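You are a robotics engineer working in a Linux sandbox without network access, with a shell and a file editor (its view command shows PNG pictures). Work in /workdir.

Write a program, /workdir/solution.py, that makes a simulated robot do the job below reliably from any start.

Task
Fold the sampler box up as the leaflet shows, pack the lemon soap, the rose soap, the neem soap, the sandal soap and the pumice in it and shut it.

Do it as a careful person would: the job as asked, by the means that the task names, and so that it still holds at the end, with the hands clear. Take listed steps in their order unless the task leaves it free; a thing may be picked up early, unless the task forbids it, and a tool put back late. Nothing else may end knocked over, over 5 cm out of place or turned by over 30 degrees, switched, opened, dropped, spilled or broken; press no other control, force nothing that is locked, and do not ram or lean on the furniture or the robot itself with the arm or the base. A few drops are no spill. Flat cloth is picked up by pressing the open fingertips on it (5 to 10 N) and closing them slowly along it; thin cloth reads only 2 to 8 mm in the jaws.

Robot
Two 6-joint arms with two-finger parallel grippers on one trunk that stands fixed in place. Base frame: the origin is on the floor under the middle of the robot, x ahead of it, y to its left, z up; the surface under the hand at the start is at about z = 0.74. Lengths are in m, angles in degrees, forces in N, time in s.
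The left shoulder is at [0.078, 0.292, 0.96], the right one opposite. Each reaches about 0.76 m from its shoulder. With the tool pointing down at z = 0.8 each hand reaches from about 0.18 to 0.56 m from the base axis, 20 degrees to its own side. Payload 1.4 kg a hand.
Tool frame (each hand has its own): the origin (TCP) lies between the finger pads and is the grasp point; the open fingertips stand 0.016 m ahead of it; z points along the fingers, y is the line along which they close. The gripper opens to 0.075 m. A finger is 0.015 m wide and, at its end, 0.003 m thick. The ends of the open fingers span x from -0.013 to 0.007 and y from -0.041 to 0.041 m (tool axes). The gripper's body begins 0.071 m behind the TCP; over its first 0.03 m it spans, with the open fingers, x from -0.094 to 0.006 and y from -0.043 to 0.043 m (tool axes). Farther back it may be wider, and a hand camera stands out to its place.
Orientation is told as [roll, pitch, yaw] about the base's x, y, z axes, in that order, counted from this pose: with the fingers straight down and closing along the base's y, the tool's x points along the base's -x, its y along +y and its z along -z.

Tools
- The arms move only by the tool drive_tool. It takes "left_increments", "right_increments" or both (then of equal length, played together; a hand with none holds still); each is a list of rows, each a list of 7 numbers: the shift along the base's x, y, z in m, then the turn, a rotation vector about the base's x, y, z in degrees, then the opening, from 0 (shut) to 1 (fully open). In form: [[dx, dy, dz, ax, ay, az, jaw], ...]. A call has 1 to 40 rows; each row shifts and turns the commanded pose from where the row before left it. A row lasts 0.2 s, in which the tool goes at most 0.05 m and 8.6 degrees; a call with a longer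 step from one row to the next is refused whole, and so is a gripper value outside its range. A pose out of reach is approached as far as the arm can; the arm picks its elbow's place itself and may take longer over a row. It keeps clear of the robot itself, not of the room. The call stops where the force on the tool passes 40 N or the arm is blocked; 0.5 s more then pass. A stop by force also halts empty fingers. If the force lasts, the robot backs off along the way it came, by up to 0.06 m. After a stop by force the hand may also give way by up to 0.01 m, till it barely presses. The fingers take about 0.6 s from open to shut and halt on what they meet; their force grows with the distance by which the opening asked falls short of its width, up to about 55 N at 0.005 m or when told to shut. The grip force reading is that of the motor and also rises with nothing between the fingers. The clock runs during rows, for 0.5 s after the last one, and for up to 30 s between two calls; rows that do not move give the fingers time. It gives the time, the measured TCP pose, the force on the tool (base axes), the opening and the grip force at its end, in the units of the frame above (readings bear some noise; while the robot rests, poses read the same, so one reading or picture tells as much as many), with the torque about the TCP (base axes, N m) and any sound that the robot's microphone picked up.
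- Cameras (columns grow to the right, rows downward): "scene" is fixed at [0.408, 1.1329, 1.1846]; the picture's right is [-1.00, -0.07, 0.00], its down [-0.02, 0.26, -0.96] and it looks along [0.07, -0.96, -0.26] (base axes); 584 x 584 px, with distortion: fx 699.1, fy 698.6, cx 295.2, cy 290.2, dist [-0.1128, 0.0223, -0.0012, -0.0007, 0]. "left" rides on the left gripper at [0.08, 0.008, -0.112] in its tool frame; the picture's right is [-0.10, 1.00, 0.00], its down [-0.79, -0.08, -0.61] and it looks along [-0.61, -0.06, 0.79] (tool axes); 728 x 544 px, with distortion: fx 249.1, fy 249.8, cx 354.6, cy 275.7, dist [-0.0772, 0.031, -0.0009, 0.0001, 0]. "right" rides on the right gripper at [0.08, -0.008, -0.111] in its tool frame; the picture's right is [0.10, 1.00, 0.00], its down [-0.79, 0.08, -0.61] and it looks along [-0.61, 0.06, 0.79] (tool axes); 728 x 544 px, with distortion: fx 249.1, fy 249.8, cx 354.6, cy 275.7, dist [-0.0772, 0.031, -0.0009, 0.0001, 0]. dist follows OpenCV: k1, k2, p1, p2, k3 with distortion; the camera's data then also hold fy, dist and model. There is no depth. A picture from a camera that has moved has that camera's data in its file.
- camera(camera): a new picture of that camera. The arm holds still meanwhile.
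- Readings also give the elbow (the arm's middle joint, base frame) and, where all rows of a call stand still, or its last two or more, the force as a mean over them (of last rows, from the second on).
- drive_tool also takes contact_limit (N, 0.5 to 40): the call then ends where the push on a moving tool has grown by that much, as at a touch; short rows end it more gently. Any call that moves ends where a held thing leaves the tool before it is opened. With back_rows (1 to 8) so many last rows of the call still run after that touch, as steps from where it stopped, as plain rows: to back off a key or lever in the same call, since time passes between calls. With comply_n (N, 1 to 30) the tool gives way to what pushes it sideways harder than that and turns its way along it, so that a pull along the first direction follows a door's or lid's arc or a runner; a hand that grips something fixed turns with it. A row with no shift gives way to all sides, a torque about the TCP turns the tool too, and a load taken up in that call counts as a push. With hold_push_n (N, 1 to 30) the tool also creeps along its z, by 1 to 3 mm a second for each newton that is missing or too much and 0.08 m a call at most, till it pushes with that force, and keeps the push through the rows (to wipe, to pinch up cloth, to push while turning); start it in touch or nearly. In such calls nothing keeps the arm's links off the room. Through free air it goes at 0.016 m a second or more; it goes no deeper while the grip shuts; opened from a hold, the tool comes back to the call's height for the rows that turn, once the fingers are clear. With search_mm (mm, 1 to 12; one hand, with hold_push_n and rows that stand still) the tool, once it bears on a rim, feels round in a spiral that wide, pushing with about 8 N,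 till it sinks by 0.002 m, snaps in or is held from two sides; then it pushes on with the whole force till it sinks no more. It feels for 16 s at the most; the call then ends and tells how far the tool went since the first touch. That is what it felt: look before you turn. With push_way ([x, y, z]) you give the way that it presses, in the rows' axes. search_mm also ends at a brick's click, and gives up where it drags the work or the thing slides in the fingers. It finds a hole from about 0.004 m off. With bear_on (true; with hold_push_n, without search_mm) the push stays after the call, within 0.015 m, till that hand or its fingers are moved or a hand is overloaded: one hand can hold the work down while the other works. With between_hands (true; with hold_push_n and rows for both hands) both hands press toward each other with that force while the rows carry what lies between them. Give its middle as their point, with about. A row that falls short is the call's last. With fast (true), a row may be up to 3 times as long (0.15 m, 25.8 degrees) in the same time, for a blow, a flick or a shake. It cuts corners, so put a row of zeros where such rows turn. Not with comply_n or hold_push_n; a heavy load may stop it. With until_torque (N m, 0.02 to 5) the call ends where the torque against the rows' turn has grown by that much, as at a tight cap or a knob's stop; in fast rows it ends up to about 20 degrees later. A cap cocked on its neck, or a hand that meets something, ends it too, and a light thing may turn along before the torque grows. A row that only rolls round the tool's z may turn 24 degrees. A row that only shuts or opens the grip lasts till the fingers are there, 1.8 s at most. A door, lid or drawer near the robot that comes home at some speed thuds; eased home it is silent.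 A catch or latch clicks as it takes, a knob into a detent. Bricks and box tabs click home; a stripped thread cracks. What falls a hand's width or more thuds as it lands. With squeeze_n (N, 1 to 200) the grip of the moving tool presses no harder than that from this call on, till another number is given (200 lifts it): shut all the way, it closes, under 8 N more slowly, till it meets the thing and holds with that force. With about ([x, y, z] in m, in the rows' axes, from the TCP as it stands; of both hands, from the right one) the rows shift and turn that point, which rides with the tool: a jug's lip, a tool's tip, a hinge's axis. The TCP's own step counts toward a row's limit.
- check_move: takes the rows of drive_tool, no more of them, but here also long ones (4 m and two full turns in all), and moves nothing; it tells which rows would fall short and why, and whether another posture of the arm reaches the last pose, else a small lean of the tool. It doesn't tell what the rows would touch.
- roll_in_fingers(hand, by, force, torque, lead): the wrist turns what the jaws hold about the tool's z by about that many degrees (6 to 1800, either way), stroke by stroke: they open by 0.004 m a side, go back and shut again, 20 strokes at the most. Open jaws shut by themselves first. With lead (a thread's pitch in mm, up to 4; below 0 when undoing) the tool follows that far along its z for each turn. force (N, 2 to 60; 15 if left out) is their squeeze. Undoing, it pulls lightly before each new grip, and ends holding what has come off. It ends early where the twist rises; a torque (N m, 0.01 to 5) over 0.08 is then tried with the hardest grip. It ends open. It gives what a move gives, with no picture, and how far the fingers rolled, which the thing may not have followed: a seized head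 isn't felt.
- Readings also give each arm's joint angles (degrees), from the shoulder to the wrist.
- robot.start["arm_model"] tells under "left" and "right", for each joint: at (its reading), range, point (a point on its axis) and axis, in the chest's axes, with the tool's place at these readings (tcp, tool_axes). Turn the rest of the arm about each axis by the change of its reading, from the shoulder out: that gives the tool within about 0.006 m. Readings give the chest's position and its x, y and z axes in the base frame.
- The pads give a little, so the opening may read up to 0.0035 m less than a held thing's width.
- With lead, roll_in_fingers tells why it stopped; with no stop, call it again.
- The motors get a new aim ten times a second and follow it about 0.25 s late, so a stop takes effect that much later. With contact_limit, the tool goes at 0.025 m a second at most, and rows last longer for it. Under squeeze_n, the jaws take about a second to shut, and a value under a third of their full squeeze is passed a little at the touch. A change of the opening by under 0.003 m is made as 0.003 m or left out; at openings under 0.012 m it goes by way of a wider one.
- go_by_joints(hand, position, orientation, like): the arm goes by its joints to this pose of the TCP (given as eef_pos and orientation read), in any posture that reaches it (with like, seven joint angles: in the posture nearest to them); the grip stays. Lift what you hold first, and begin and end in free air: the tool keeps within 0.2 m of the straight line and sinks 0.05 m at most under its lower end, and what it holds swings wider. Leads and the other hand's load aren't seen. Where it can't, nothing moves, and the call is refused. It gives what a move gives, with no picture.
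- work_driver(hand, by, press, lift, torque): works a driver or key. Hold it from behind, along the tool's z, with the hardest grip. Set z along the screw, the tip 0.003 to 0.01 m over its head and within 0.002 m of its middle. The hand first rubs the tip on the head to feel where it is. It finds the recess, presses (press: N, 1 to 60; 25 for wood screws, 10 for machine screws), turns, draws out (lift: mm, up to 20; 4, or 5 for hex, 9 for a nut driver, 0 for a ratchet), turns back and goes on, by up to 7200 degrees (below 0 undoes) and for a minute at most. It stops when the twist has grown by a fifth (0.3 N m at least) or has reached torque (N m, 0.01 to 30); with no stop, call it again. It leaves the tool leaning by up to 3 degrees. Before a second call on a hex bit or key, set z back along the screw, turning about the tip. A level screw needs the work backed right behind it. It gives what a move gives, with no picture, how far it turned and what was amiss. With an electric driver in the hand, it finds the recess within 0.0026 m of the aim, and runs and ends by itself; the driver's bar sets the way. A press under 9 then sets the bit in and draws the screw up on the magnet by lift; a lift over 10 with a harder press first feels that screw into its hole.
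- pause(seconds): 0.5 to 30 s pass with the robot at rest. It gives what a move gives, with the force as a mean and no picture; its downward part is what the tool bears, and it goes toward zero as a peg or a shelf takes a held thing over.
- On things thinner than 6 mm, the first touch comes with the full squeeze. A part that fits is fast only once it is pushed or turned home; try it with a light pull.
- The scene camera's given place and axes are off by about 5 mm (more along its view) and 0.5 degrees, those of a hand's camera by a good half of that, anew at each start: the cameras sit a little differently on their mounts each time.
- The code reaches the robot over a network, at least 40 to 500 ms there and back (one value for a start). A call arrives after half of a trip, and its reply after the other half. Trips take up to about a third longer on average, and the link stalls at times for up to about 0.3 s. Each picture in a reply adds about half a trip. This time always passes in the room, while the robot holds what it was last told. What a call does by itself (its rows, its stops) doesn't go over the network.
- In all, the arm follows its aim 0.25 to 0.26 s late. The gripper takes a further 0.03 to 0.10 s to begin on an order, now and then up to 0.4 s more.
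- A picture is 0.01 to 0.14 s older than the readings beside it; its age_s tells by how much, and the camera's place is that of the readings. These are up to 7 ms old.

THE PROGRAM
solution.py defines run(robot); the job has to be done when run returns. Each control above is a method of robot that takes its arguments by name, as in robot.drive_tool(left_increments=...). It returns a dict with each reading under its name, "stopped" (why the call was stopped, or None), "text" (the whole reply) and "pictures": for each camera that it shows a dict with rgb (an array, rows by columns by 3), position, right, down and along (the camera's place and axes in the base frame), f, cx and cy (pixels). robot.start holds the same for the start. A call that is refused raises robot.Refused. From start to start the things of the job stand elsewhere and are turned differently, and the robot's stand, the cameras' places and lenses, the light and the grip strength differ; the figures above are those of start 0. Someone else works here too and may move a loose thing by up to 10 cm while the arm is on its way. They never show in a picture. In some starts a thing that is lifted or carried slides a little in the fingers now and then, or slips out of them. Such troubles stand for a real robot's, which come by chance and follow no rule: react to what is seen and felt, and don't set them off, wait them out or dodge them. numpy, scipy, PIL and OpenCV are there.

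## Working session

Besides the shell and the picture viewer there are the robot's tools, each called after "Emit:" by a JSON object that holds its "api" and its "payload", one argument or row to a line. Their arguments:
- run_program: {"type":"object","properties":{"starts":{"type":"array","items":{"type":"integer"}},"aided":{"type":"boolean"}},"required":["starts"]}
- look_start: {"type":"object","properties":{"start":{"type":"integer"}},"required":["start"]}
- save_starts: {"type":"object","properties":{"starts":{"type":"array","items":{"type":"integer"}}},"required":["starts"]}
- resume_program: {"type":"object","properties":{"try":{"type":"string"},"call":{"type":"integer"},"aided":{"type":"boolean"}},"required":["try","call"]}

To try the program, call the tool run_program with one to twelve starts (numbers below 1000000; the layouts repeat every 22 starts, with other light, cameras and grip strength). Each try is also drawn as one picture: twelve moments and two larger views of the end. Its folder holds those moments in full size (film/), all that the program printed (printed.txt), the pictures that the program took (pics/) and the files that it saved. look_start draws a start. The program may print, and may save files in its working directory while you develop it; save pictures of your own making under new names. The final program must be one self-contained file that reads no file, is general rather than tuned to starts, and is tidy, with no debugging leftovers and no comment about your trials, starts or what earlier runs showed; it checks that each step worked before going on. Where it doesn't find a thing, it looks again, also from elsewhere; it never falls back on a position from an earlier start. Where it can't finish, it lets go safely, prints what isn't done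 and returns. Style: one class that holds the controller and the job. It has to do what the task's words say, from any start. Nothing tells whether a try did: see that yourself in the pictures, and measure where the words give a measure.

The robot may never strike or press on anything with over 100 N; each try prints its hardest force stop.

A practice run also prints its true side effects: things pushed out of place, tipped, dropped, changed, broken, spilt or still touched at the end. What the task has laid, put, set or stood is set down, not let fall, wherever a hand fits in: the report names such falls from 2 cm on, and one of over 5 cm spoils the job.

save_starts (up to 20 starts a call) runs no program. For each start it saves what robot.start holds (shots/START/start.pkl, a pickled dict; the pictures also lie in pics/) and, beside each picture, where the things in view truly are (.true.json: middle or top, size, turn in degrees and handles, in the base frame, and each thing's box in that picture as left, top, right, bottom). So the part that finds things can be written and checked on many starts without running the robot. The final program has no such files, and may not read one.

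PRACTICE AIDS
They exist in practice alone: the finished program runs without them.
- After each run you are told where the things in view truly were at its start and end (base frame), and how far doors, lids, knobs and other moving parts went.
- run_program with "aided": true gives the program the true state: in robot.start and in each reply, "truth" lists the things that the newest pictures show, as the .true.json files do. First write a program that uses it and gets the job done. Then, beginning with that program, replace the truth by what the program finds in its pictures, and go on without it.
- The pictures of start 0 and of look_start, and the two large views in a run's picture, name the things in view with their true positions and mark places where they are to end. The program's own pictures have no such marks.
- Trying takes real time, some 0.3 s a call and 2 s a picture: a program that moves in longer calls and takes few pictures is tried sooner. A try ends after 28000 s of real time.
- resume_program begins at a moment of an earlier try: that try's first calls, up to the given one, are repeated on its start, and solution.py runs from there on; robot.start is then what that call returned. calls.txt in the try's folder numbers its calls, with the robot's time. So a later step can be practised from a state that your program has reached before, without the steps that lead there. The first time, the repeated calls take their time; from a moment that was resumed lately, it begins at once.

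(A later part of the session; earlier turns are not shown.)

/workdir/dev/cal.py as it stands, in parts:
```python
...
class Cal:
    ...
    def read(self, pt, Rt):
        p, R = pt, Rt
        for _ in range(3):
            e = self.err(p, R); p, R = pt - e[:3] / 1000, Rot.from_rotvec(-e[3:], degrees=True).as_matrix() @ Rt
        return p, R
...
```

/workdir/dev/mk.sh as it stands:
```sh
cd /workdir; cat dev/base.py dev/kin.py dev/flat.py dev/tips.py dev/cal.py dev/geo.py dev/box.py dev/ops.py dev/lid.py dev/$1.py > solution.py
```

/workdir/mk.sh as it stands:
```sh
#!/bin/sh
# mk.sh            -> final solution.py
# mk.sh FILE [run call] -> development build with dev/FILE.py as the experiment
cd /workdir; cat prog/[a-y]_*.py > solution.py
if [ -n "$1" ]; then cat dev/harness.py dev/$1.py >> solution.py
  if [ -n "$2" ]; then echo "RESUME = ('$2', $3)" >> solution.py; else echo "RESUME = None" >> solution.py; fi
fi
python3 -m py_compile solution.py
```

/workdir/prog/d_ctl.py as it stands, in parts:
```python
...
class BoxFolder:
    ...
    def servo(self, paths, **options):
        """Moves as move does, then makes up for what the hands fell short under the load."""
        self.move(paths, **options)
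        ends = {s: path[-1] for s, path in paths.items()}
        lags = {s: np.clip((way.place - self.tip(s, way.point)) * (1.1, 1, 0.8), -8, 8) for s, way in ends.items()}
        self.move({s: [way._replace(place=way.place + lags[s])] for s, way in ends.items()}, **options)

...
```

```bash
cd /workdir && cat prog/e_table.py
```

```text
    # ------------------------------------------------------------ the table

    def find_box(self):
        """Finds the box with the scene camera, else with a hand's camera."""
        if not any(self.recover(self.picture(s), np.arange(-180, 180, 6)) for s in (0, *SIDES)):
            raise RuntimeError('the box is not to be seen')
        self.reframe()

    def survey(self):
        """Looks at the blank from several postures of each hand, which tells the arms' errors, and maps the table."""
        self.find_box()
        views = [self.look(s) for s in (*SIDES, 0)]
        middle = np.clip(self.origin, (340, -90, 0), (370, 90, 0))
        for s in sorted(SIDES, key=lambda s: s * self.read_pose(s)[0][1]):
            self.park(-s)
            for place, R in (((-20, s * 170, 210), upright(0, 5)), ((20, s * 110, 170), upright(0, -25)),
                             ((-10, s * 40, 80), upright(0, 5)), ((-20, s * 30, 130), upright(s * 5, -5, -s * 70)),
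                             ((0, s * 40, 80), sideways(s, 38))):
                self.travel(s, Goal(middle + place, R, 75))
                views.append(self.look(s))
        self.map_table([self.aimed(view) for view in views + [self.look(0)] if view])

    def map_table(self, views):
        """Finds the soaps, the table's near and left edges, and how far each spot is from other things."""
        for name in SOAPS:
            found = [soap for view in views for soap in soaps_in(view, name)[:1] if soap.likely]
            votes = [sum(b.match - 0.6 for b in found if np.linalg.norm(a.place - b.place) < 25) for a in found]
            agreed = [soap for soap, vote in zip(found, votes) if vote > 0.8 * max(votes)]
            if agreed:
                self.soaps[name] = max(agreed, key=lambda soap: soap.whole + soap.match - 0.1 * soap.blur)
        places = np.array([self.origin] + [soap.place for soap in self.soaps.values()])
        near, left = places[:, 0].min(), places[:, 1].max()
        self.near_edge = near - table_reach(views, vec(near, self.origin[1], 0), -EX)
        self.left_edge = left + table_reach(views, vec(self.near_edge + 240, left, 0), EY)
        bare = np.any([bare_table(view) for view in views], 0) | (distance_to(footprint(self.things())) < 19)
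        self.clutter = distance_to(~bare & (self.on_table() > 20))
        self.work_y = min(np.arange(-95, 96, 10.0), key=self.trouble_at)
        self.far = 1 if self.work_y < 0 else -1

    def on_table(self):
        """How far each spot of the map lies inside the table's edges."""
        return np.minimum(GRID[..., 0] - self.near_edge, self.left_edge - GRID[..., 1])

    def stage_x(self, stage, y):
        """How far out the box stands for a stage: clear of the robot, on the table, short of what stands behind it."""
        wanted, least, overhang = {'walls': (358, 350, 107), 'front': (398, 384, 102), 'lid': (378, 368, 100)}[stage]
        while wanted > least and lookup(self.clutter, vec(wanted, y, 0) + BLANK[BLANK[:, 0] > 200]).min() < 10:
            wanted -= 2
        return max(wanted, min(self.near_edge + overhang, 385 if stage == 'walls' else 440))

    def slid(self, x, y, shifted_by, turned_by):
        """The box's origin and axes at these shares of its shift and its turn to a place, lid away from the robot."""
        start, R = self.origin + 52 * self.axes[:, 0], Rz(wrap(self.state[5]) * (1 - turned_by))
        return start + shifted_by * (vec(x + 52, y, 0) - start) - 52 * R[:, 0], R

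    def off_work_area(self, y):
        """How far each spot of the map is from where the blank and the fingers will pass."""
        first, last = self.stage_x('walls', y), self.stage_x('front', y)
        solids = [origin + BLANK @ R.T for origin, R in (self.slid(first, y, t, t) for t in np.linspace(0, 1, 25))]
        solids += [vec(last, y, 0) + BLANK, cuboid((first - 140, last + 120), (y - 150, y + 150), (0,))]
        return distance_to(footprint(solids))

    def in_the_way(self, y):
        area = self.off_work_area(y)
        return [name for name, soap in self.soaps.items()
                if lookup(area, soap_corners(soap)).min() < (10, 3, 3, 0)[min(3, self.laid_aside[name])]]

    def trouble_at(self, y):
        """How awkward it would be to fold the box at this y."""
        x, far_out = self.stage_x('walls', y), self.stage_x('front', y)
        flank = np.array([vec(x + u, y + s * 150, 0) for u in range(-110, 240, 10) for s in SIDES])
        cramped = max(0, y + 150 - self.left_edge) + max(0, 15 - lookup(self.clutter, flank).min())
        stretched = max(0, abs(y) - 70 + 1.5 * (x - 358)) + 0.3 * max(0, 35 - abs(y))
        trouble, area = 10 * cramped + 4 * max(0, 398 - far_out) + stretched, self.off_work_area(y)
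        for name in self.in_the_way(y):
            spot, cost = self.free_spot(name, 1 if self.soaps[name].place[1] > y else -1, area)
            area = np.minimum(area, np.linalg.norm(GRID - spot, axis=2) - 25)
            trouble += 20 + 0.15 * cost
        return trouble

    def drag_blank(self):
        """Slides the flat blank toward its place under a fingertip of each hand, and turns it by up to 55 degrees."""
        def carried(way):
            return [on((self.axes.T @ (origin - self.origin), self.axes.T @ R), way)._replace(axes=way.axes)
                    for origin, R in poses]

        place, heading = (self.stage_x('walls', self.work_y), self.work_y), wrap(self.state[5])
        share = min(1, 55 / max(abs(heading), 1))
        stroke = share * math.hypot(np.linalg.norm(self.slid(*place, 1, 0)[0] - self.origin), 3 * heading)
        # The blank trails the soft wrists, so they go too far and come back.
        poses = [self.slid(*place, t * (1 + 18 / stroke), t * (1 + 48 / stroke)) for t in np.linspace(0, share, 9)]
        poses.append(self.slid(*place, share, share))
        across, obstacles, paths = poses[4][1].T @ EY, self.things()[len(PANELS):], {}
        for s in SIDES:
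            postures = [self.axes.T @ upright(s * lean, -pitch) for lean in (20, 30, 40) for pitch in (0, 15, 28)]
            options = [carried(Way(s * 100 * across + 3 * EZ, R, 0, lowest_tip(R))) for R in postures]
            paths[s] = max(options, key=lambda path: min(5, *(self.ease(s, way, obstacles) for way in path[::8])))
        self.park(-1)
        for s in SIDES:
            self.approach(s, shifted(paths[s][0], z=70))
        self.move({s: [shifted(path[0], z=9)] for s, path in paths.items()})
        self.move({s: [path[0]._replace(push=-9 * EZ)] for s, path in paths.items()}, step=3)
        self.move({s: [way._replace(push=-9 * EZ) for way in path[1:]] for s, path in paths.items()}, step=12)
        self.move({s: [path[-1], shifted(path[-1], z=70)] for s, path in paths.items()})
        self.state[:2], self.state[5] = poses[-1][0][:2], heading * (1 - share)
        self.doubt(10, 5)
        self.reframe()

    def place_blank(self):
        """Brings the blank to where its side walls are folded."""
        for _ in range(8):
            s = max(SIDES, key=lambda s: self.angle('side', s) - 15 * s * self.far)
            off = np.r_[self.origin[:2] - (self.stage_x('walls', self.work_y), self.work_y), wrap(self.state[5])]
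            if (np.abs(off) < ((10, 15, 5) if self.folded(('side', s), 55) else (15, 22, 9))).all():
                return
            if self.folded(('side', s), 55):
                self.grip_side(s, 'walls', 0, 13)
                self.unpinch(s)
            else:
                self.drag_blank()
            if not (self.look(s) or self.look(0)):
                self.find_box()
        raise RuntimeError('the box does not slide to its place')

    # ------------------------------------------------------------ the soaps

    def radial(self, s, place, pitch, roll=0):
        """Tool axes that point away from a hand's shoulder, over a place of the table."""
        return Rz(math.degrees(math.atan2(place[1] - s * 300, place[0] - 60))) @ upright(0, -pitch, roll)

    def hover(self, place, height):
        """Takes the nearer hand to where its camera sees a place of the table. Gives that hand."""
        s = 1 if place[1] > 0 else -1
        shoulder = vec(60, s * 300, 0)
        out = vec(*place[:2], 0) - shoulder
        way = self.way_to(shoulder + unit(out) * np.clip(np.linalg.norm(out) - 30, 230, 420) + height * EZ,
                          self.radial(s, place, 20), 75)
        self.park(-s, place)
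        self.travel(s, way if self.ease(s, way, self.things()) > 3 else shifted(way, z=230 - height))
        return s

    def seek(self, name):
        """Looks for a soap with the scene camera, then with a hand from above, and from close by where it may lie."""
        for place in (None, (380, 170), (380, -200), (520, 30), (520, -30), (300, -400), (300, 340), None):
            if self.spot(self.hover(place, 210) if place else 0, name):
                return
            if any(self.spot(self.hover(sign, 110), name) for sign in self.signs[:2]):
                return
        raise RuntimeError(f'the {name} is not to be seen')

    def spot(self, s, name):
        """Notes where a new picture shows a soap, and whether that is in the box; or else where it may lie."""
        view = self.picture(s)
        if self.learn(view):
            self.reframe()
        found = [soap for soap in soaps_in(self.aimed(view), name)
                 if soap.match > (0.8 if lookup(self.clutter, soap.place) < 8 else 0.45)]
        self.signs = [soap.place for soap in found]
        if not found or not found[0].likely:
            return None
        soap = found[0]
        self.soaps[name] = soap
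        u, v, _ = self.axes.T @ (soap.place - self.origin)
        self.packed.pop(name, None)
        if self.locked and abs(u) < 48 and abs(v) < 66:
            free = set(SLOTS) - set(self.packed.values())
            self.packed[name] = min(free, key=lambda slot: math.dist(slot[:2], (u, v)))
        return soap

    def at_soap(self, grip, place, yaw, slack=16):
        """The hand round a soap that lies at a place of the table."""
        size = self.soaps[grip.name].size
        return self.way_to(place + (size[2] / 2 - 7) * EZ, Rz(yaw) @ upright(0, -grip.pitch),
                           size[0 if grip.by_ends else 1] + slack, vec(-4, 0, 9))

    def ease(self, s, way, obstacles):
        """How easily a hand gets to a way point, by its reach and by what it has to keep clear of. Below 0: not."""
        p, R, _ = self.pose(s, way)
        q, margin = inverse(s, p, R)
        if margin < 4:
            return margin - 24
        solids = self.arm(s, q, way.jaw)
        points = np.vstack(solids)
        aside = lookup(self.clutter, points[points[:, 2] < 48]).min(initial=12)
        beam = clearance(solids + arm_solids(s, q, p, R, way.jaw), [BEAM], 30)
        return min(margin - 4, clearance(solids, obstacles, 12) - 2, beam - 14, 0.7 * aside + 1,
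                   np.vstack(solids[10:])[:, 2].min() - 22, 0.1 * (s * p[1] + 210))

    def grips(self, name, obstacles=None):
        """The ways to take a soap where it lies. A hand that has missed it there ranks lower."""
        def rated(grip):
            way = self.at_soap(grip, soap.place, grip.yaw)
            ease = min(self.ease(grip.s, shifted(way, z=z), obstacles) for z in (0, 40))
            return grip._replace(ease=ease - 5 * self.missed[name, grip.s])

        soap, obstacles = self.soaps[name], obstacles or self.things(but=name)
        return [rated(Grip(0, s, name, bool(k % 2), soap.yaw + 90 * k, pitch))
                for s in SIDES for k in range(4) for pitch in (5, 14, 22, 32, 40)]

    def pick(self, grip):
        """Looks at the soap from close by, takes it and lifts it a little. False if it isn't where it was seen."""
        s, name, soap = grip.s, grip.name, self.soaps[grip.name]
        self.missed[name, s] += 1
        self.park(-s, soap.place)
        self.travel(s, backed(self.at_soap(grip, soap.place, grip.yaw), 60)._replace(jaw=75))
        seen = self.spot(s, name)
        if not seen:
            del self.soaps[name]
        if not seen or np.linalg.norm(seen.place - soap.place) > 20 or abs(wrap(seen.yaw - soap.yaw, 180)) > 20:
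            self.missed[name, s] -= 1
            return False
        way = self.at_soap(grip, seen.place, grip.yaw + wrap(seen.yaw - soap.yaw, 180))
        self.move({s: [backed(way, 26), backed(way, 22)]})
        self.move({s: [way]}, step=10)
        self.move({s: [way._replace(jaw=0)]}, squeeze_n=18)
        if abs(self.width(s) - (way.jaw - 17.5)) > 5:
            raise RuntimeError(f'the fingers missed the {name}')
        self.held[s], self.missed[name, s] = name, 0
        self.rise(s, 32)
        return True

    def check_hold(self, s):
        if self.width(s) < 12:
            name = self.held.pop(s)
            del self.soaps[name]
            raise RuntimeError(f'the {name} has slipped out')

    def put(self, grip, way, in_box=False):
        """Carries the soap to a way point, sets it down and looks whether it lies there."""
        s, shut = grip.s, way._replace(jaw=0)
        self.check_hold(s)
        self.travel(s, shifted(shut, z=62 if in_box else 32))
        if in_box:
            if not (self.look(s) or self.look(0)):
                raise RuntimeError('the box is not to be seen')
            self.travel(s, shifted(shut, z=58))
        self.check_hold(s)
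        self.move({s: [shifted(shut, z=10)]}, step=20)
        self.move({s: [shifted(shut, z=-1)]}, step=5)
        del self.held[s]
        above = shifted(way, (25 - way.place[0]) * in_box, 0, 80)._replace(jaw=75)
        self.move({s: [way, way, shifted(way, z=25), shifted(way, z=70), above]}, squeeze_n=200)
        if in_box:
            self.expect_lid(self.angle('back'), self.angle('lid'), 3)
        if not self.spot(s, grip.name):
            del self.soaps[grip.name]

    def free_spot(self, name, s, area):
        """The nearest spot for a soap that a hand reaches well, clear of an area and of all else; and its cost."""
        others = distance_to(footprint(self.things(but=name)))
        room = np.min([self.clutter - 45, 3 * (self.on_table() - 36), others - 50, area - 38, GRID[..., 0] - 255], 0)
        reach = np.linalg.norm(GRID[..., :2] - (60, s * 300), axis=2)
        cost = np.linalg.norm(GRID - self.soaps[name].place, axis=2) + 4 * np.maximum(0, reach - 410)
        cost += 40 * np.maximum(0, -room) - 2 * np.minimum(room, 12) + 4 * np.maximum(0, 220 - reach)
        return GRID[np.unravel_index(cost.argmin(), cost.shape)], cost.min()

    def shift_soap(self, name, area):
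        """Lays a soap out of an area, where it is easy to take."""
        soap = self.soaps[name]
        grip = max(self.grips(name), key=lambda grip: grip.ease - 0.05 * grip.pitch + 0.01 * grip.s * soap.place[1])
        if grip.ease < -1:
            return self.slide_soap(name, area)
        spot, obstacles = self.free_spot(name, grip.s, area)[0] + (0, 0, soap.place[2]), self.things(but=name)
        yaw = max((0, -30 * grip.s, -90 * grip.s, 30 * grip.s),
                  key=lambda yaw: min(5, self.ease(grip.s, self.at_soap(grip, spot, yaw), obstacles)))
        if self.pick(grip):
            self.put(grip, self.at_soap(grip, spot, yaw))
            self.laid_aside[name] += 1

    def slide_soap(self, name, area):
        """Slides a soap that can't be taken where it lies, under a fingertip, toward where it can."""
        def on_top(s, pitch, roll):
            R = self.radial(s, self.soaps[name].place, pitch, roll)
            return self.way_to(self.soaps[name].place * (1, 1, 2), R, 0, lowest_tip(R))

        def merit(posture):
            ease = min(self.ease(posture[0], way, obstacles) for way in (on_top(*posture), backed(on_top(*posture), 75)))
            return min(4, ease) + 0.001 * posture[0] * self.soaps[name].place[1] - 0.03 * abs(posture[1])

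        obstacles = self.things(but=name)
        postures = [posture for posture in product(SIDES, (20, -20, 30, 38, 44, 50, 56), (0, 60, -60, 90, -90))
                    if merit(posture) > -5]
        if not postures:
            raise RuntimeError(f'the {name} is out of reach')
        posture = max(postures, key=lambda posture: merit(posture) - 2 * self.missed[name, posture])
        self.missed[name, posture] += 1
        s, self.missed[name, 1], self.missed[name, -1] = posture[0], 0, 0
        self.park(-s, self.soaps[name].place)
        self.travel(s, backed(on_top(*posture), 75)._replace(jaw=75))
        if self.spot(s, name):
            way, stroke = on_top(*posture), self.free_spot(name, s, area)[0] - self.soaps[name].place * (1, 1, 0)
            ahead, length = self.axes.T @ unit(stroke), np.clip(np.linalg.norm(stroke) + 10, 40, 90)
            end = shifted(way, *(length * ahead))
            self.rise(s, 0, 0)
            self.move({s: [backed(way, 40), shifted(way, z=14)]})
            self.move({s: [shifted(way, *(by * ahead))._replace(push=pull * ahead - 7 * EZ)
                           for by, pull in ((0, 0), (5, 3), (length, 3))] + [end]}, step=8)
            self.move({s: [shifted(end, z=20), backed(end, 75)._replace(jaw=75)]})
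            self.laid_aside[name] += 1
            self.missed[name, posture] = 0
        place = self.soaps[name].place
        for near in [near for near, soap in self.soaps.items() if np.linalg.norm(soap.place - place) < 150]:
            if near not in self.packed and not self.spot(s, near):
                del self.soaps[near]

    def find_soaps(self):
        for name in SOAPS:
            if name not in self.soaps:
                self.seek(name)

    def ill_placed(self):
        """The soaps that lie where the box is to be folded, or where they would be hard to take once it stands."""
        box = box_solids(np.r_[self.stage_x('lid', self.work_y), self.work_y, 0, 0, 0, 0, OPEN_BOX])
        names = self.in_the_way(self.work_y) or [
            name for name in self.soaps if self.tackled[name] < 5
            and not any(grip.ease > 2 and grip.pitch < 35 for grip in self.grips(name, box))]
        return sorted(names, key=lambda name: self.soaps[name].place[0])

    def clear_way(self):
        self.find_soaps()
        for name in self.ill_placed()[:1]:
            self.tackled[name] += 1
            self.shift_soap(name, self.off_work_area(self.work_y))

    def pack_next(self):
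        """Packs the soap that is easiest to pack, or else lays one where it will be easy."""
        def in_slot(grip, slot):
            place = self.origin + self.axes @ vec(*slot[:2], 3 + self.soaps[grip.name].place[2])
            return self.at_soap(grip, place, self.state[5], 4)

        def merit(grip, slot):
            wings = [box[FOLDS.index(('wing', s))] for s in SIDES]
            ease = min(3, grip.ease, self.ease(grip.s, in_slot(grip, slot), ends + wings))
            return ease - 0.1 * grip.pitch + 2.5 * (abs(slot[1]) > 40)

        self.find_soaps()
        loose = [name for name in SOAPS if name not in self.packed]
        grips = [grip for name in loose for grip in self.grips(name) if grip.ease > 0]
        free, box = [slot for slot in SLOTS if slot not in self.packed.values()], box_solids(self.state)
        ends = [box[FOLDS.index(fold)] for fold in ('front', 'inner', 'back', 'lid', 'flap')]
        choices = [(grip, slot) for grip in grips for slot in free if slot[2] == grip.by_ends and grip.pitch < 35
                   and self.ease(grip.s, in_slot(grip, slot), ends) > 0]
        if choices:
            grip, slot = max(choices, key=lambda choice: merit(*choice))
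            if self.pick(grip):
                self.put(grip, in_slot(grip, slot), True)
        elif loose:
            self.shift_soap(max(grips).name if grips else loose[0], distance_to(footprint(box)) - 25)
```

```bash
cd /workdir && sh mk.sh && awk 'length>120{print FILENAME":"FNR": "length": "$0}' prog/*.py; python3 -m pyflakes solution.py 2>&1 | head; python3 - <<'E'
import ast,re,collections
src=open('/workdir/solution.py').read(); t=ast.parse(src)
names=collections.Counter(re.findall(r'[A-Za-z_]\w*',src))
for n in ast.walk(t):
    if isinstance(n,(ast.FunctionDef,ast.ClassDef)) and names[n.name]<2: print('unused def',n.name)
    if isinstance(n,ast.Name) and isinstance(n.ctx,ast.Store) and names[n.id]<2 and n.id!='_': print('unused var',n.id,n.lineno)
    if isinstance(n,ast.alias) and names[(n.asname or n.name).split('.')[-1]]<2: print('unused import',n.name)
    if isinstance(n,ast.FunctionDef):
        used={m.id for m in ast.walk(n) if isinstance(m,ast.Name) and isinstance(m.ctx,ast.Load)}
        for a in n.args.args:
            if a.arg not in used and a.arg!='self': print('unused arg',n.name,a.arg)
        for m in ast.walk(n):
            if isinstance(m,ast.Name) and isinstance(m.ctx,ast.Store) and m.id not in used and m.id!='_': print('unused local',n.name,m.id)
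E
grep -n "#" solution.py | grep -v "# -----" | cut -c1-150; sed -n 1,30p solution.py
```

```text
prog/b_see.py:38: 122:     bent = np.c_[x * radial + 2 * p1 * x * y + p2 * (r2 + 2 * x * x), y * radial + 2 * p2 * x * y + p1 * (r2 + 2 * y * y)]
prog/c_find.py:41: 124:     plain = (cv2.morphologyEx(light, cv2.MORPH_GRADIENT, np.ones((3, 3))) < 0.16) & (np.hypot(view.warm, view.leafy) < 0.05)
prog/d_ctl.py:49: 121:     return way._replace(place=origin + R @ way.place, axes=R @ way.axes, push=None if way.push is None else R @ way.push)
prog/e_table.py:277: 121:             ease = min(self.ease(posture[0], way, obstacles) for way in (on_top(*posture), backed(on_top(*posture), 75)))
prog/f_tray.py:141: 122:         """Raises the front wall and rolls its top and the inner wall over the ears, till both are between the fingers."""
prog/f_tray.py:207: 121:         for force, jaw, squeeze in ((10, 0, 200), (18, 0, 8), (18, 12.5, 200), (27, 0, 8), (27, 12.5, 200), (10, 0, 15)):
prog/g_lid.py:177: 121:         self.move({s: [on_flap(*row, min(1, 0.35 * i)) for i, row in enumerate(np.linspace(angles(), end, 9))]}, step=12)
prog/h_job.py:53: 121:                 yield f'fold a {HAND[s]} ear in', lambda: self.folded(('ear', s, end), 78), lambda: self.fold_ear(s, end)
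python3.13: No module named pyflakes
unused def run
unused def __init__
637:# Each soap's hue, how far that may stray, and its least and its usual saturation.
716:# Where a point of the tool is to go, in the box's axes, and the force with which it is to push there.
718:# A pose of the tool in the terms of the robot's readings.
720:# How a hand takes a soap: by its ends or by its sides, and how well it can.
722:# The soaps' places in the box, and whether the hand holds them by their ends there.
725:# The folds of the open box, as it stands to be packed.
1026:            # Open fingers that slide off the card were not meant to hold it.
1232:        # The blank trails the soft wrists, so they go too far and come back.
1685:        # Tabs that stick on the base are freed by a lift.
1752:        # While the back wall leans over the tray, its own crease bends rather than the lid's.
1894:        # A stiff lid crease is bent from above, by the flap: a push on the lid would slide the box.
"""Folds the sampler box as the leaflet shows, packs the four soaps and the pumice in it and shuts it.

Lengths are in mm, angles in degrees, forces in N; z counts from the table. A side s is +1 (left) or -1 (right),
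for the hands as for the box. The box's axes start in the middle of its base: u toward the lid, v to the left.
"""
import math
import re
from collections import Counter, namedtuple
from contextlib import suppress
from itertools import product
from types import SimpleNamespace

import cv2
import numpy as np
from scipy.linalg import block_diag
from scipy.optimize import minimize, nnls
from scipy.spatial.transform import Rotation

TABLE = np.array([0, 0, 740.0])
SIDES = (1, -1)
HAND = {1: 'left', -1: 'right'}
EX, EY, EZ = np.eye(3)
DOWN = np.diag([-1.0, 1.0, -1.0])


# ---------------------------------------------------------------- turns and solids

def cs(a):
    return math.cos(math.radians(a)), math.sin(math.radians(a))
```

```bash
cd /workdir && sed -n 30,204p prog/a_geo.py
```

```text
def Rx(a):
    c, s = cs(a)
    return np.array([[1, 0, 0], [0, c, -s], [0, s, c]])


def Ry(a):
    c, s = cs(a)
    return np.array([[c, 0, s], [0, 1, 0], [-s, 0, c]])


def Rz(a):
    c, s = cs(a)
    return np.array([[c, -s, 0], [s, c, 0], [0, 0, 1]])


def turn(vector):
    return cv2.Rodrigues(np.radians(np.asarray(vector, float)))[0]


def turn_of(R):
    return Rotation.from_matrix(R).as_rotvec(degrees=True)


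def wrap(a, period=360):
    return (a + period / 2) % period - period / 2


def unit(v):
    return v / (np.linalg.norm(v, axis=-1, keepdims=True) + 1e-12)


def vec(*a):
    return np.array(a, float)


def cuboid(xs, ys, zs):
    return np.array([[x, y, z] for x in xs for y in ys for z in zs], float)


def rod(a, b, radius):
    u = unit(np.cross(np.subtract(b, a), [0.3, 0.5, 0.81]))
    v = unit(np.cross(np.subtract(b, a), u))
    return np.array([end + radius * (cs(t)[0] * u + cs(t)[1] * v) for end in (a, b) for t in range(0, 360, 45)])


def gap(A, B):
    """Distance between the convex hulls of two sets of points."""
    middle = A.mean(0)
    M = np.zeros((5, len(A) + len(B)))
    M[:3] = np.vstack([A - middle, middle - B]).T
    M[3, :len(A)] = M[4, len(A):] = 1e5
    return np.linalg.norm(M[:3] @ nnls(M, vec(0, 0, 0, 1e5, 1e5), maxiter=2000)[0])


def clearance(solids, others, enough):
    """Least distance between two lists of convex solids, or 'enough' where it is more."""
    if not solids or not others:
        return enough
    (lo, hi), (lo2, hi2) = [[np.array([f(p, 0) for p in ps]) for f in (np.min, np.max)] for ps in (solids, others)]
    apart = np.linalg.norm(np.maximum(0, np.maximum(lo[:, None] - hi2, lo2 - hi[:, None])), axis=2)
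    for k in np.argsort(apart, axis=None):
        i, j = divmod(k, len(others))
        if apart[i, j] >= enough or enough < 0.5:
            break
        enough = min(enough, gap(solids[i], others[j]))
    return enough


# ---------------------------------------------------------------- the arms

JOINT_LOW, JOINT_HIGH = vec(-148, -88, 2, -88, 2, -118), vec(173, 118, 175, 88, 178, 118)
JOINT_STIFFNESS = vec(320, 380, 300, 20, 15, 10) * 1000
FLANGE_TO_TCP = vec(44, 0, 166.3)
TIP = vec(0, 0, 16)
PAD = vec(-2, 0, 16)
FINGER = [(16, -8, 4, 2.5), (-8, -28, 5, 6.5), (-28, -46, 6, 15), (-40, -58, 6, 20), (-56, -94, 6, 24)]
GRIPPER = [cuboid((-96, 8), (-43, 43), (-62, -92)), rod((-44, 0, -92), (-44, 0, -195), 31),
           cuboid((-15, 75), (-10, 10), (-112, -124)), cuboid((72, 102), (-18, 18), (-103, -133))]
WRIST_MOTOR = rod((-100, 0, 0), (30, 0, 0), 32)
WRIST_LINK = cuboid((-35, 35), (-35, 35), (-30, 60))
FOREARM = cuboid((-88, -32), (-30, 30), (30, 245))
BEAM = cuboid((-200, 155), (-500, 500), (32, 113))
BEAM_FRONT = [cuboid((100, 150), (y, y + 50), (32, 110)) for y in range(-500, 500, 50)]


def chain(s, q):
    """The place and the axes of each of an arm's six joints."""
    base, R1 = vec(60, 300 * s, 220), Rz(-s * q[0])
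    shoulder, R2 = base + 20 * R1[:, 0], R1 @ Ry(q[1])
    elbow, R3 = shoulder + 264 * R2[:, 2], R2 @ Ry(q[2])
    wrist, R4 = elbow + R3 @ vec(-60, 0, 245), R3 @ Ry(q[3])
    flange, R5 = wrist + 74 * R4[:, 2], R4 @ Rx(s * (90 - q[4]))
    return np.array([base, shoulder, elbow, wrist, flange, flange]), [R1, R2, R3, R4, R5, R5 @ Rz(-s * q[5])]


def forward(s, q):
    places, axes = chain(s, q)
    return places[5] + axes[5] @ FLANGE_TO_TCP, axes[5]


def inverse(s, p, R):
    """The joint angles for a pose, and how many degrees they keep from their limits (below 0: out of reach)."""
    w = p - R @ FLANGE_TO_TCP - vec(60, 300 * s, 220)
    heading = math.degrees(math.atan2(w[1], w[0]))
    M = Rz(-heading) @ R
    sway = -math.degrees(math.asin(max(-1, min(1, M[1, 2]))))
    pitch = math.degrees(math.atan2(M[0, 2], M[2, 2])) % 360
    N = (Ry(pitch) @ Rx(sway)).T @ M
    roll = math.degrees(math.atan2(N[1, 0], N[0, 0]))
    out, up = math.hypot(w[0], w[1]) - 20 - 74 * cs(pitch)[1], w[2] - 74 * cs(pitch)[0]
    upper, lower = 264, math.hypot(60, 245)
    k = (out * out + up * up - upper * upper - lower * lower) / (2 * upper * lower)
    bend = math.acos(max(-1, min(1, k)))
    q2 = math.degrees(math.atan2(out, up) - math.atan2(lower * math.sin(bend), upper + lower * math.cos(bend)))
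    q3 = math.degrees(bend + math.atan2(60, 245))
    q = vec(-s * heading, q2, q3, pitch - q2 - q3, 90 - s * sway, -s * roll)
    stretch = math.degrees(bend) - 15 if k < 1 else -15 - 300 * (k - 1)
    return q, min((q - JOINT_LOW).min(), (JOINT_HIGH - q).min(), stretch)


def jacobian(s, q, point):
    """The shift of a point of the tool, per radian of each joint, and each joint's axis."""
    places, (R1, _, _, R4, _, R6) = chain(s, q)
    axes = np.array([-s * EZ, R1[:, 1], R1[:, 1], R1[:, 1], -s * R4[:, 0], -s * R6[:, 2]])
    return np.cross(axes, places[5] + R6 @ (FLANGE_TO_TCP + point) - places), axes


def error_modes(s, q):
    """How the tool's true pose may differ from its reading: joint offsets, the arm's and the tool's mounting."""
    p, R = forward(s, q)
    shifts, axes = jacobian(s, q, np.zeros(3))
    joints = np.c_[np.radians(shifts), axes] * vec(1.5, 1.5, 1.5, 4, 4, 4)[:, None]
    lean = np.c_[np.radians(np.cross([EX, EY], p - vec(60, 300 * s, 180))), [EX, EY]] * 0.7
    return np.vstack([joints, lean, 8 * np.eye(3, 6), block_diag(R.T, 0.4 * R.T)]).T


def finger_solids(jaw):
    solids = []
    for s in SIDES:
        for pair in zip(FINGER, FINGER[1:]):
            solids.append(np.array([[x, s * (jaw / 2 + y), z] for z, a, b, t in pair for x in (a, b) for y in (0, t)]))
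        solids.append(cuboid((-94, 6), (s * jaw / 2, s * (jaw / 2 + 24)), (-56, -72)))
    return solids


def finger_points(jaw, sides=SIDES, length=72):
    """Points along the edges of the fingers, from their tips."""
    zs = np.arange(16, 16 - length - 1, -2.0)
    table = np.array(FINGER[::-1])
    a, b, t = [np.interp(zs, table[:, 0], column) for column in table.T[1:]]
    return np.vstack([np.c_[x, s * (jaw / 2 + y), zs - 16] for s in sides for x in (a, b) for y in (0 * t, t)])


def foremost(points, direction):
    """The point that leads in a direction, evened out where several do."""
    along = points @ direction
    weight = np.exp((along - along.max()) / 0.8)
    return weight @ points / weight.sum()


def lowest_tip(R):
    """The point of the shut fingertips that meets a level top first."""
    return TIP + foremost(finger_points(0, length=0), -R[2])


def arm_solids(s, q, p, R, jaw):
    """The gripper at pose p, R and the links of its arm."""
    places, axes = chain(s, q)
    links = [places[4] + WRIST_MOTOR @ axes[3].T, places[3] + WRIST_LINK @ axes[3].T, places[2] + FOREARM @ axes[2].T]
    return [p + part @ R.T for part in finger_solids(jaw) + GRIPPER] + links


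def upright(lean=0, pitch=0, yaw=0):
```

```bash
cd /workdir && sed -n 1,249p prog/b_see.py | head -130; sed -n 36,46p prog/c_find.py; for d in runs/10[16]_start*; do grep "approach:4<shut_lid" $d/log.txt | sed -n 2p | sed 's/.*\]//' | tr '\n' ' '; grep -c "servo.*shut_lid" $d/log.txt; done
```

```text
# ---------------------------------------------------------------- pictures

def make_view(picture):
    """A picture with its camera, white-balanced, and maps of card colour and of thin dark lines."""
    rgb = cv2.GaussianBlur(np.asarray(picture['rgb'], np.float32), (0, 0), 0.6)
    some = rgb[::4, ::4].reshape(-1, 3)
    some = some[(some.mean(1) > 35) & (some.max(1) < 245)]
    some /= some.mean(1, keepdims=True)
    tint = some[:, 0] - some[:, 2]
    rgb /= np.median(some[np.abs(tint - np.sort(tint)[len(tint) // 4]) < 0.12], 0)
    red, green, blue = cv2.split(rgb)
    total = red + green + blue + 20
    warm, leafy = (red - blue) / total, (green - (red + blue) / 2) / total
    card = np.clip(warm / 0.125, 0, 1) * np.clip((0.33 - warm) / 0.05, 0, 1)
    card *= np.clip((0.06 - np.abs(leafy - 0.008)) / 0.025, 0, 1)
    light = np.log(total)
    dark = cv2.morphologyEx(light, cv2.MORPH_BLACKHAT, np.ones((9, 9))) * (cv2.blur(card, (7, 7)) > 0.6)
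    return SimpleNamespace(
        eye=np.array(picture['position']) * 1000 - TABLE,
        axes=np.array([picture['right'], picture['down'], picture['along']], float).T,
        focal=vec(picture['f'], picture.get('fy', picture['f'])), centre=vec(picture['cx'], picture['cy']),
        lens=np.array(picture.get('dist', np.zeros(5)), float), grey=total / 3, warm=warm, leafy=leafy,
        card=card, dark=dark, screen=np.full(total.shape, np.inf, np.float32))


def moved(view, shift, pivot):
    """The view with its camera shifted and turned about a pivot."""
    R = turn(shift[3:])
    return SimpleNamespace(**{**vars(view), 'eye': pivot + shift[:3] + R @ (view.eye - pivot), 'axes': R @ view.axes})


def project(view, points):
    seen = (points - view.eye) @ view.axes
    x, y = (seen[:, :2] / np.maximum(seen[:, 2:], 5)).T
    k1, k2, p1, p2, k3 = view.lens
    r2 = np.minimum(x * x + y * y, 6)
    radial = 1 + r2 * (k1 + r2 * (k2 + r2 * k3))
    bent = np.c_[x * radial + 2 * p1 * x * y + p2 * (r2 + 2 * x * x), y * radial + 2 * p2 * x * y + p1 * (r2 + 2 * y * y)]
    return np.clip(bent * view.focal + view.centre, -9999, 9999), seen[:, 2]


def rays(view, pixels):
    flat = ((np.array(pixels, float) - view.centre) / view.focal).reshape(-1, 1, 2)
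    flat = cv2.undistortPointsIter(flat, np.eye(3), view.lens, None, None, (3, 30, 1e-9))[:, 0]
    return np.c_[flat, np.ones(len(flat))] @ view.axes.T


def on_plane(view, pixels, z):
    d = rays(view, pixels)
    return view.eye + d * ((z - view.eye[2]) / np.minimum(d[:, 2:], -1e-3))


def sample(image, pixels, outside=0.0):
    pixels = np.asarray(pixels, np.float32)
    flat = pixels.reshape(len(pixels), -1, 2)
    return cv2.remap(image, flat, None, cv2.INTER_LINEAR, borderValue=outside).reshape(pixels.shape[:-1])


def screen_off(view, solids, margin):
    """Notes from what depth on the solids hide the picture."""
    for solid in solids:
        pixels, depth = project(view, solid)
        if depth.max() > 20:
            near = max(depth.min(), 20)
            patch = np.zeros(view.screen.shape, np.uint8)
            hull = cv2.convexHull(pixels.astype(np.int32))
            cv2.fillConvexPoly(patch, hull, 1)
            cv2.polylines(patch, [hull], True, 1, int(2 * min(margin * view.focal[0] / max(depth.mean(), 20), 30)) + 3)
            np.minimum(view.screen, near, out=view.screen, where=patch > 0)


def in_sight(view, pixels, depth):
    height, width = view.screen.shape
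    x, y = np.moveaxis(np.round(pixels).astype(int), -1, 0)
    inside = (x > 3) & (y > 3) & (x < width - 4) & (y < height - 4) & (depth > 30)
    return inside & (view.screen[np.clip(y, 0, height - 1), np.clip(x, 0, width - 1)] > depth + 3)


def seen_edges(view, state, picked):
    """Those of the picked edge samples that show: on the box's outline, or as a cut edge in front of more card."""
    frames = panel_frames(state)
    index = np.flatnonzero(picked)
    R = frames[0][EDGES.panel[index]]
    point, along, out = [np.einsum('nij,nj->ni', R, a[index]) for a in (EDGES.point, EDGES.along, EDGES.out)]
    point += frames[1][EDGES.panel[index]]
    ray = unit(point - view.eye)
    across = unit(np.cross(ray, along))
    across *= np.sign((across * out).sum(1, keepdims=True) + 1e-9)
    pixel, depth = project(view, point)
    tangent, step = project(view, point + along)[0] - pixel, project(view, point + across)[0] - pixel
    normal = unit(step - unit(tangent) * (step * unit(tangent)).sum(1, keepdims=True))
    scale = np.maximum((step * normal).sum(1), 1e-3)
    rim = 1.5 * np.where(EDGES.cut[index], np.abs((across * R[:, :, 2]).sum(1)), 1)
    probes = [point + across * (rim + off / scale)[:, None] for off in (1.2, 4)] + [point + 0.3 * out]
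    near, far, own = first_hit(frames, view.eye, np.vstack(probes)).reshape(3, -1)
    outline = np.isinf(near) & np.isinf(far)
    facing = EDGES.cut[index] & ((out * ray).sum(1) * scale < -0.5) & (own > 1 - 2 / np.maximum(depth, 5))
    pixel += normal * (rim * scale * outline)[:, None]
    keep = (outline | facing) & in_sight(view, pixel, depth)
    found = dict(index=index, point=point, across=across, pixel=pixel, tangent=tangent, normal=normal, scale=scale,
                 outline=outline, worth=np.minimum(1, np.linalg.norm(tangent, axis=1) * 1.5))
    return SimpleNamespace(frames=frames, **{name: a[keep] for name, a in found.items()})


def edge_response(view, edges, reach):
    """How much the picture looks like each edge, pixel by pixel across it."""
    offsets = np.arange(-reach - 2, reach + 3)
    line = edges.pixel[:, None] + offsets[:, None] * edges.normal[:, None]
    card = np.mean([sample(view.card, line + k * edges.tangent[:, None], np.nan) for k in (-1, 1)], 0)
    dark = np.mean([sample(view.dark, line + k * edges.tangent[:, None]) for k in (-4, -2, 0, 2, 4)], 0)
    step = np.nan_to_num(card[:, :-4] + card[:, 1:-3] - card[:, 3:-1] - card[:, 4:]) / 1.6
    ridge = (dark[:, 1:-3] + 2 * dark[:, 2:-2] + dark[:, 3:-1]) / 4
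    return np.where(edges.outline[:, None], step, np.tanh(ridge / 0.4))


def edge_score(view, state, picked):
    edges = seen_edges(view, state, picked)
    if not len(edges.index):
        return 0.0
    return edges.worth @ (np.clip(edge_response(view, edges, 1).max(1), 0, 0.8) - 0.33)


def edge_gradients(edges, state, pivot):
    """How each edge moves across the picture with the box's pose, its folds and the camera's pose."""
    axes, origins = edges.frames
    moment = np.cross(edges.point, edges.across)

    def turning(about, through):
        return np.radians(moment @ about.T + edges.across @ np.cross(through, about).T)



def bare_table(view):
    """The cells of the table's map where a picture shows plain table."""
    light = np.log(view.grey + 10)
    plain = (cv2.morphologyEx(light, cv2.MORPH_GRADIENT, np.ones((3, 3))) < 0.16) & (np.hypot(view.warm, view.leafy) < 0.05)
    bare, seen = from_above(view, plain.astype(np.float32), GRID)
    return cv2.morphologyEx((seen & (bare > 0.9)).astype(np.uint8), cv2.MORPH_OPEN, np.ones((7, 7)))


def cells(points):
 B84 L35 P57 wl103 wr101 6
 B90 L27 P58 wl101 wr101 6
 B87 L31(27) P59 wl103 wr103 6
 B87 L32 P58 wl101 wr100 6
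 B88 L29 P58 wl101 wr101 6
 B79 L33 P72 wl101 wr101 4
0
 B85 L34 P58 wl103 wr101 6
 B90 L25 P57 wl100 wr101 6
 B90 L28 P58 wl100 wr101 6
 B88 L28(24) P57 wl100 wr100 6
 B90 L28 P57 wl100 wr100 6
 B89 L30 P58 wl101 wr100 6
 B86 L32 P57 wl100 wr100 6
 B90 L29 P57(64) wl100 wr101 6
 B75 L39 P71 wl101 wr101 4
```

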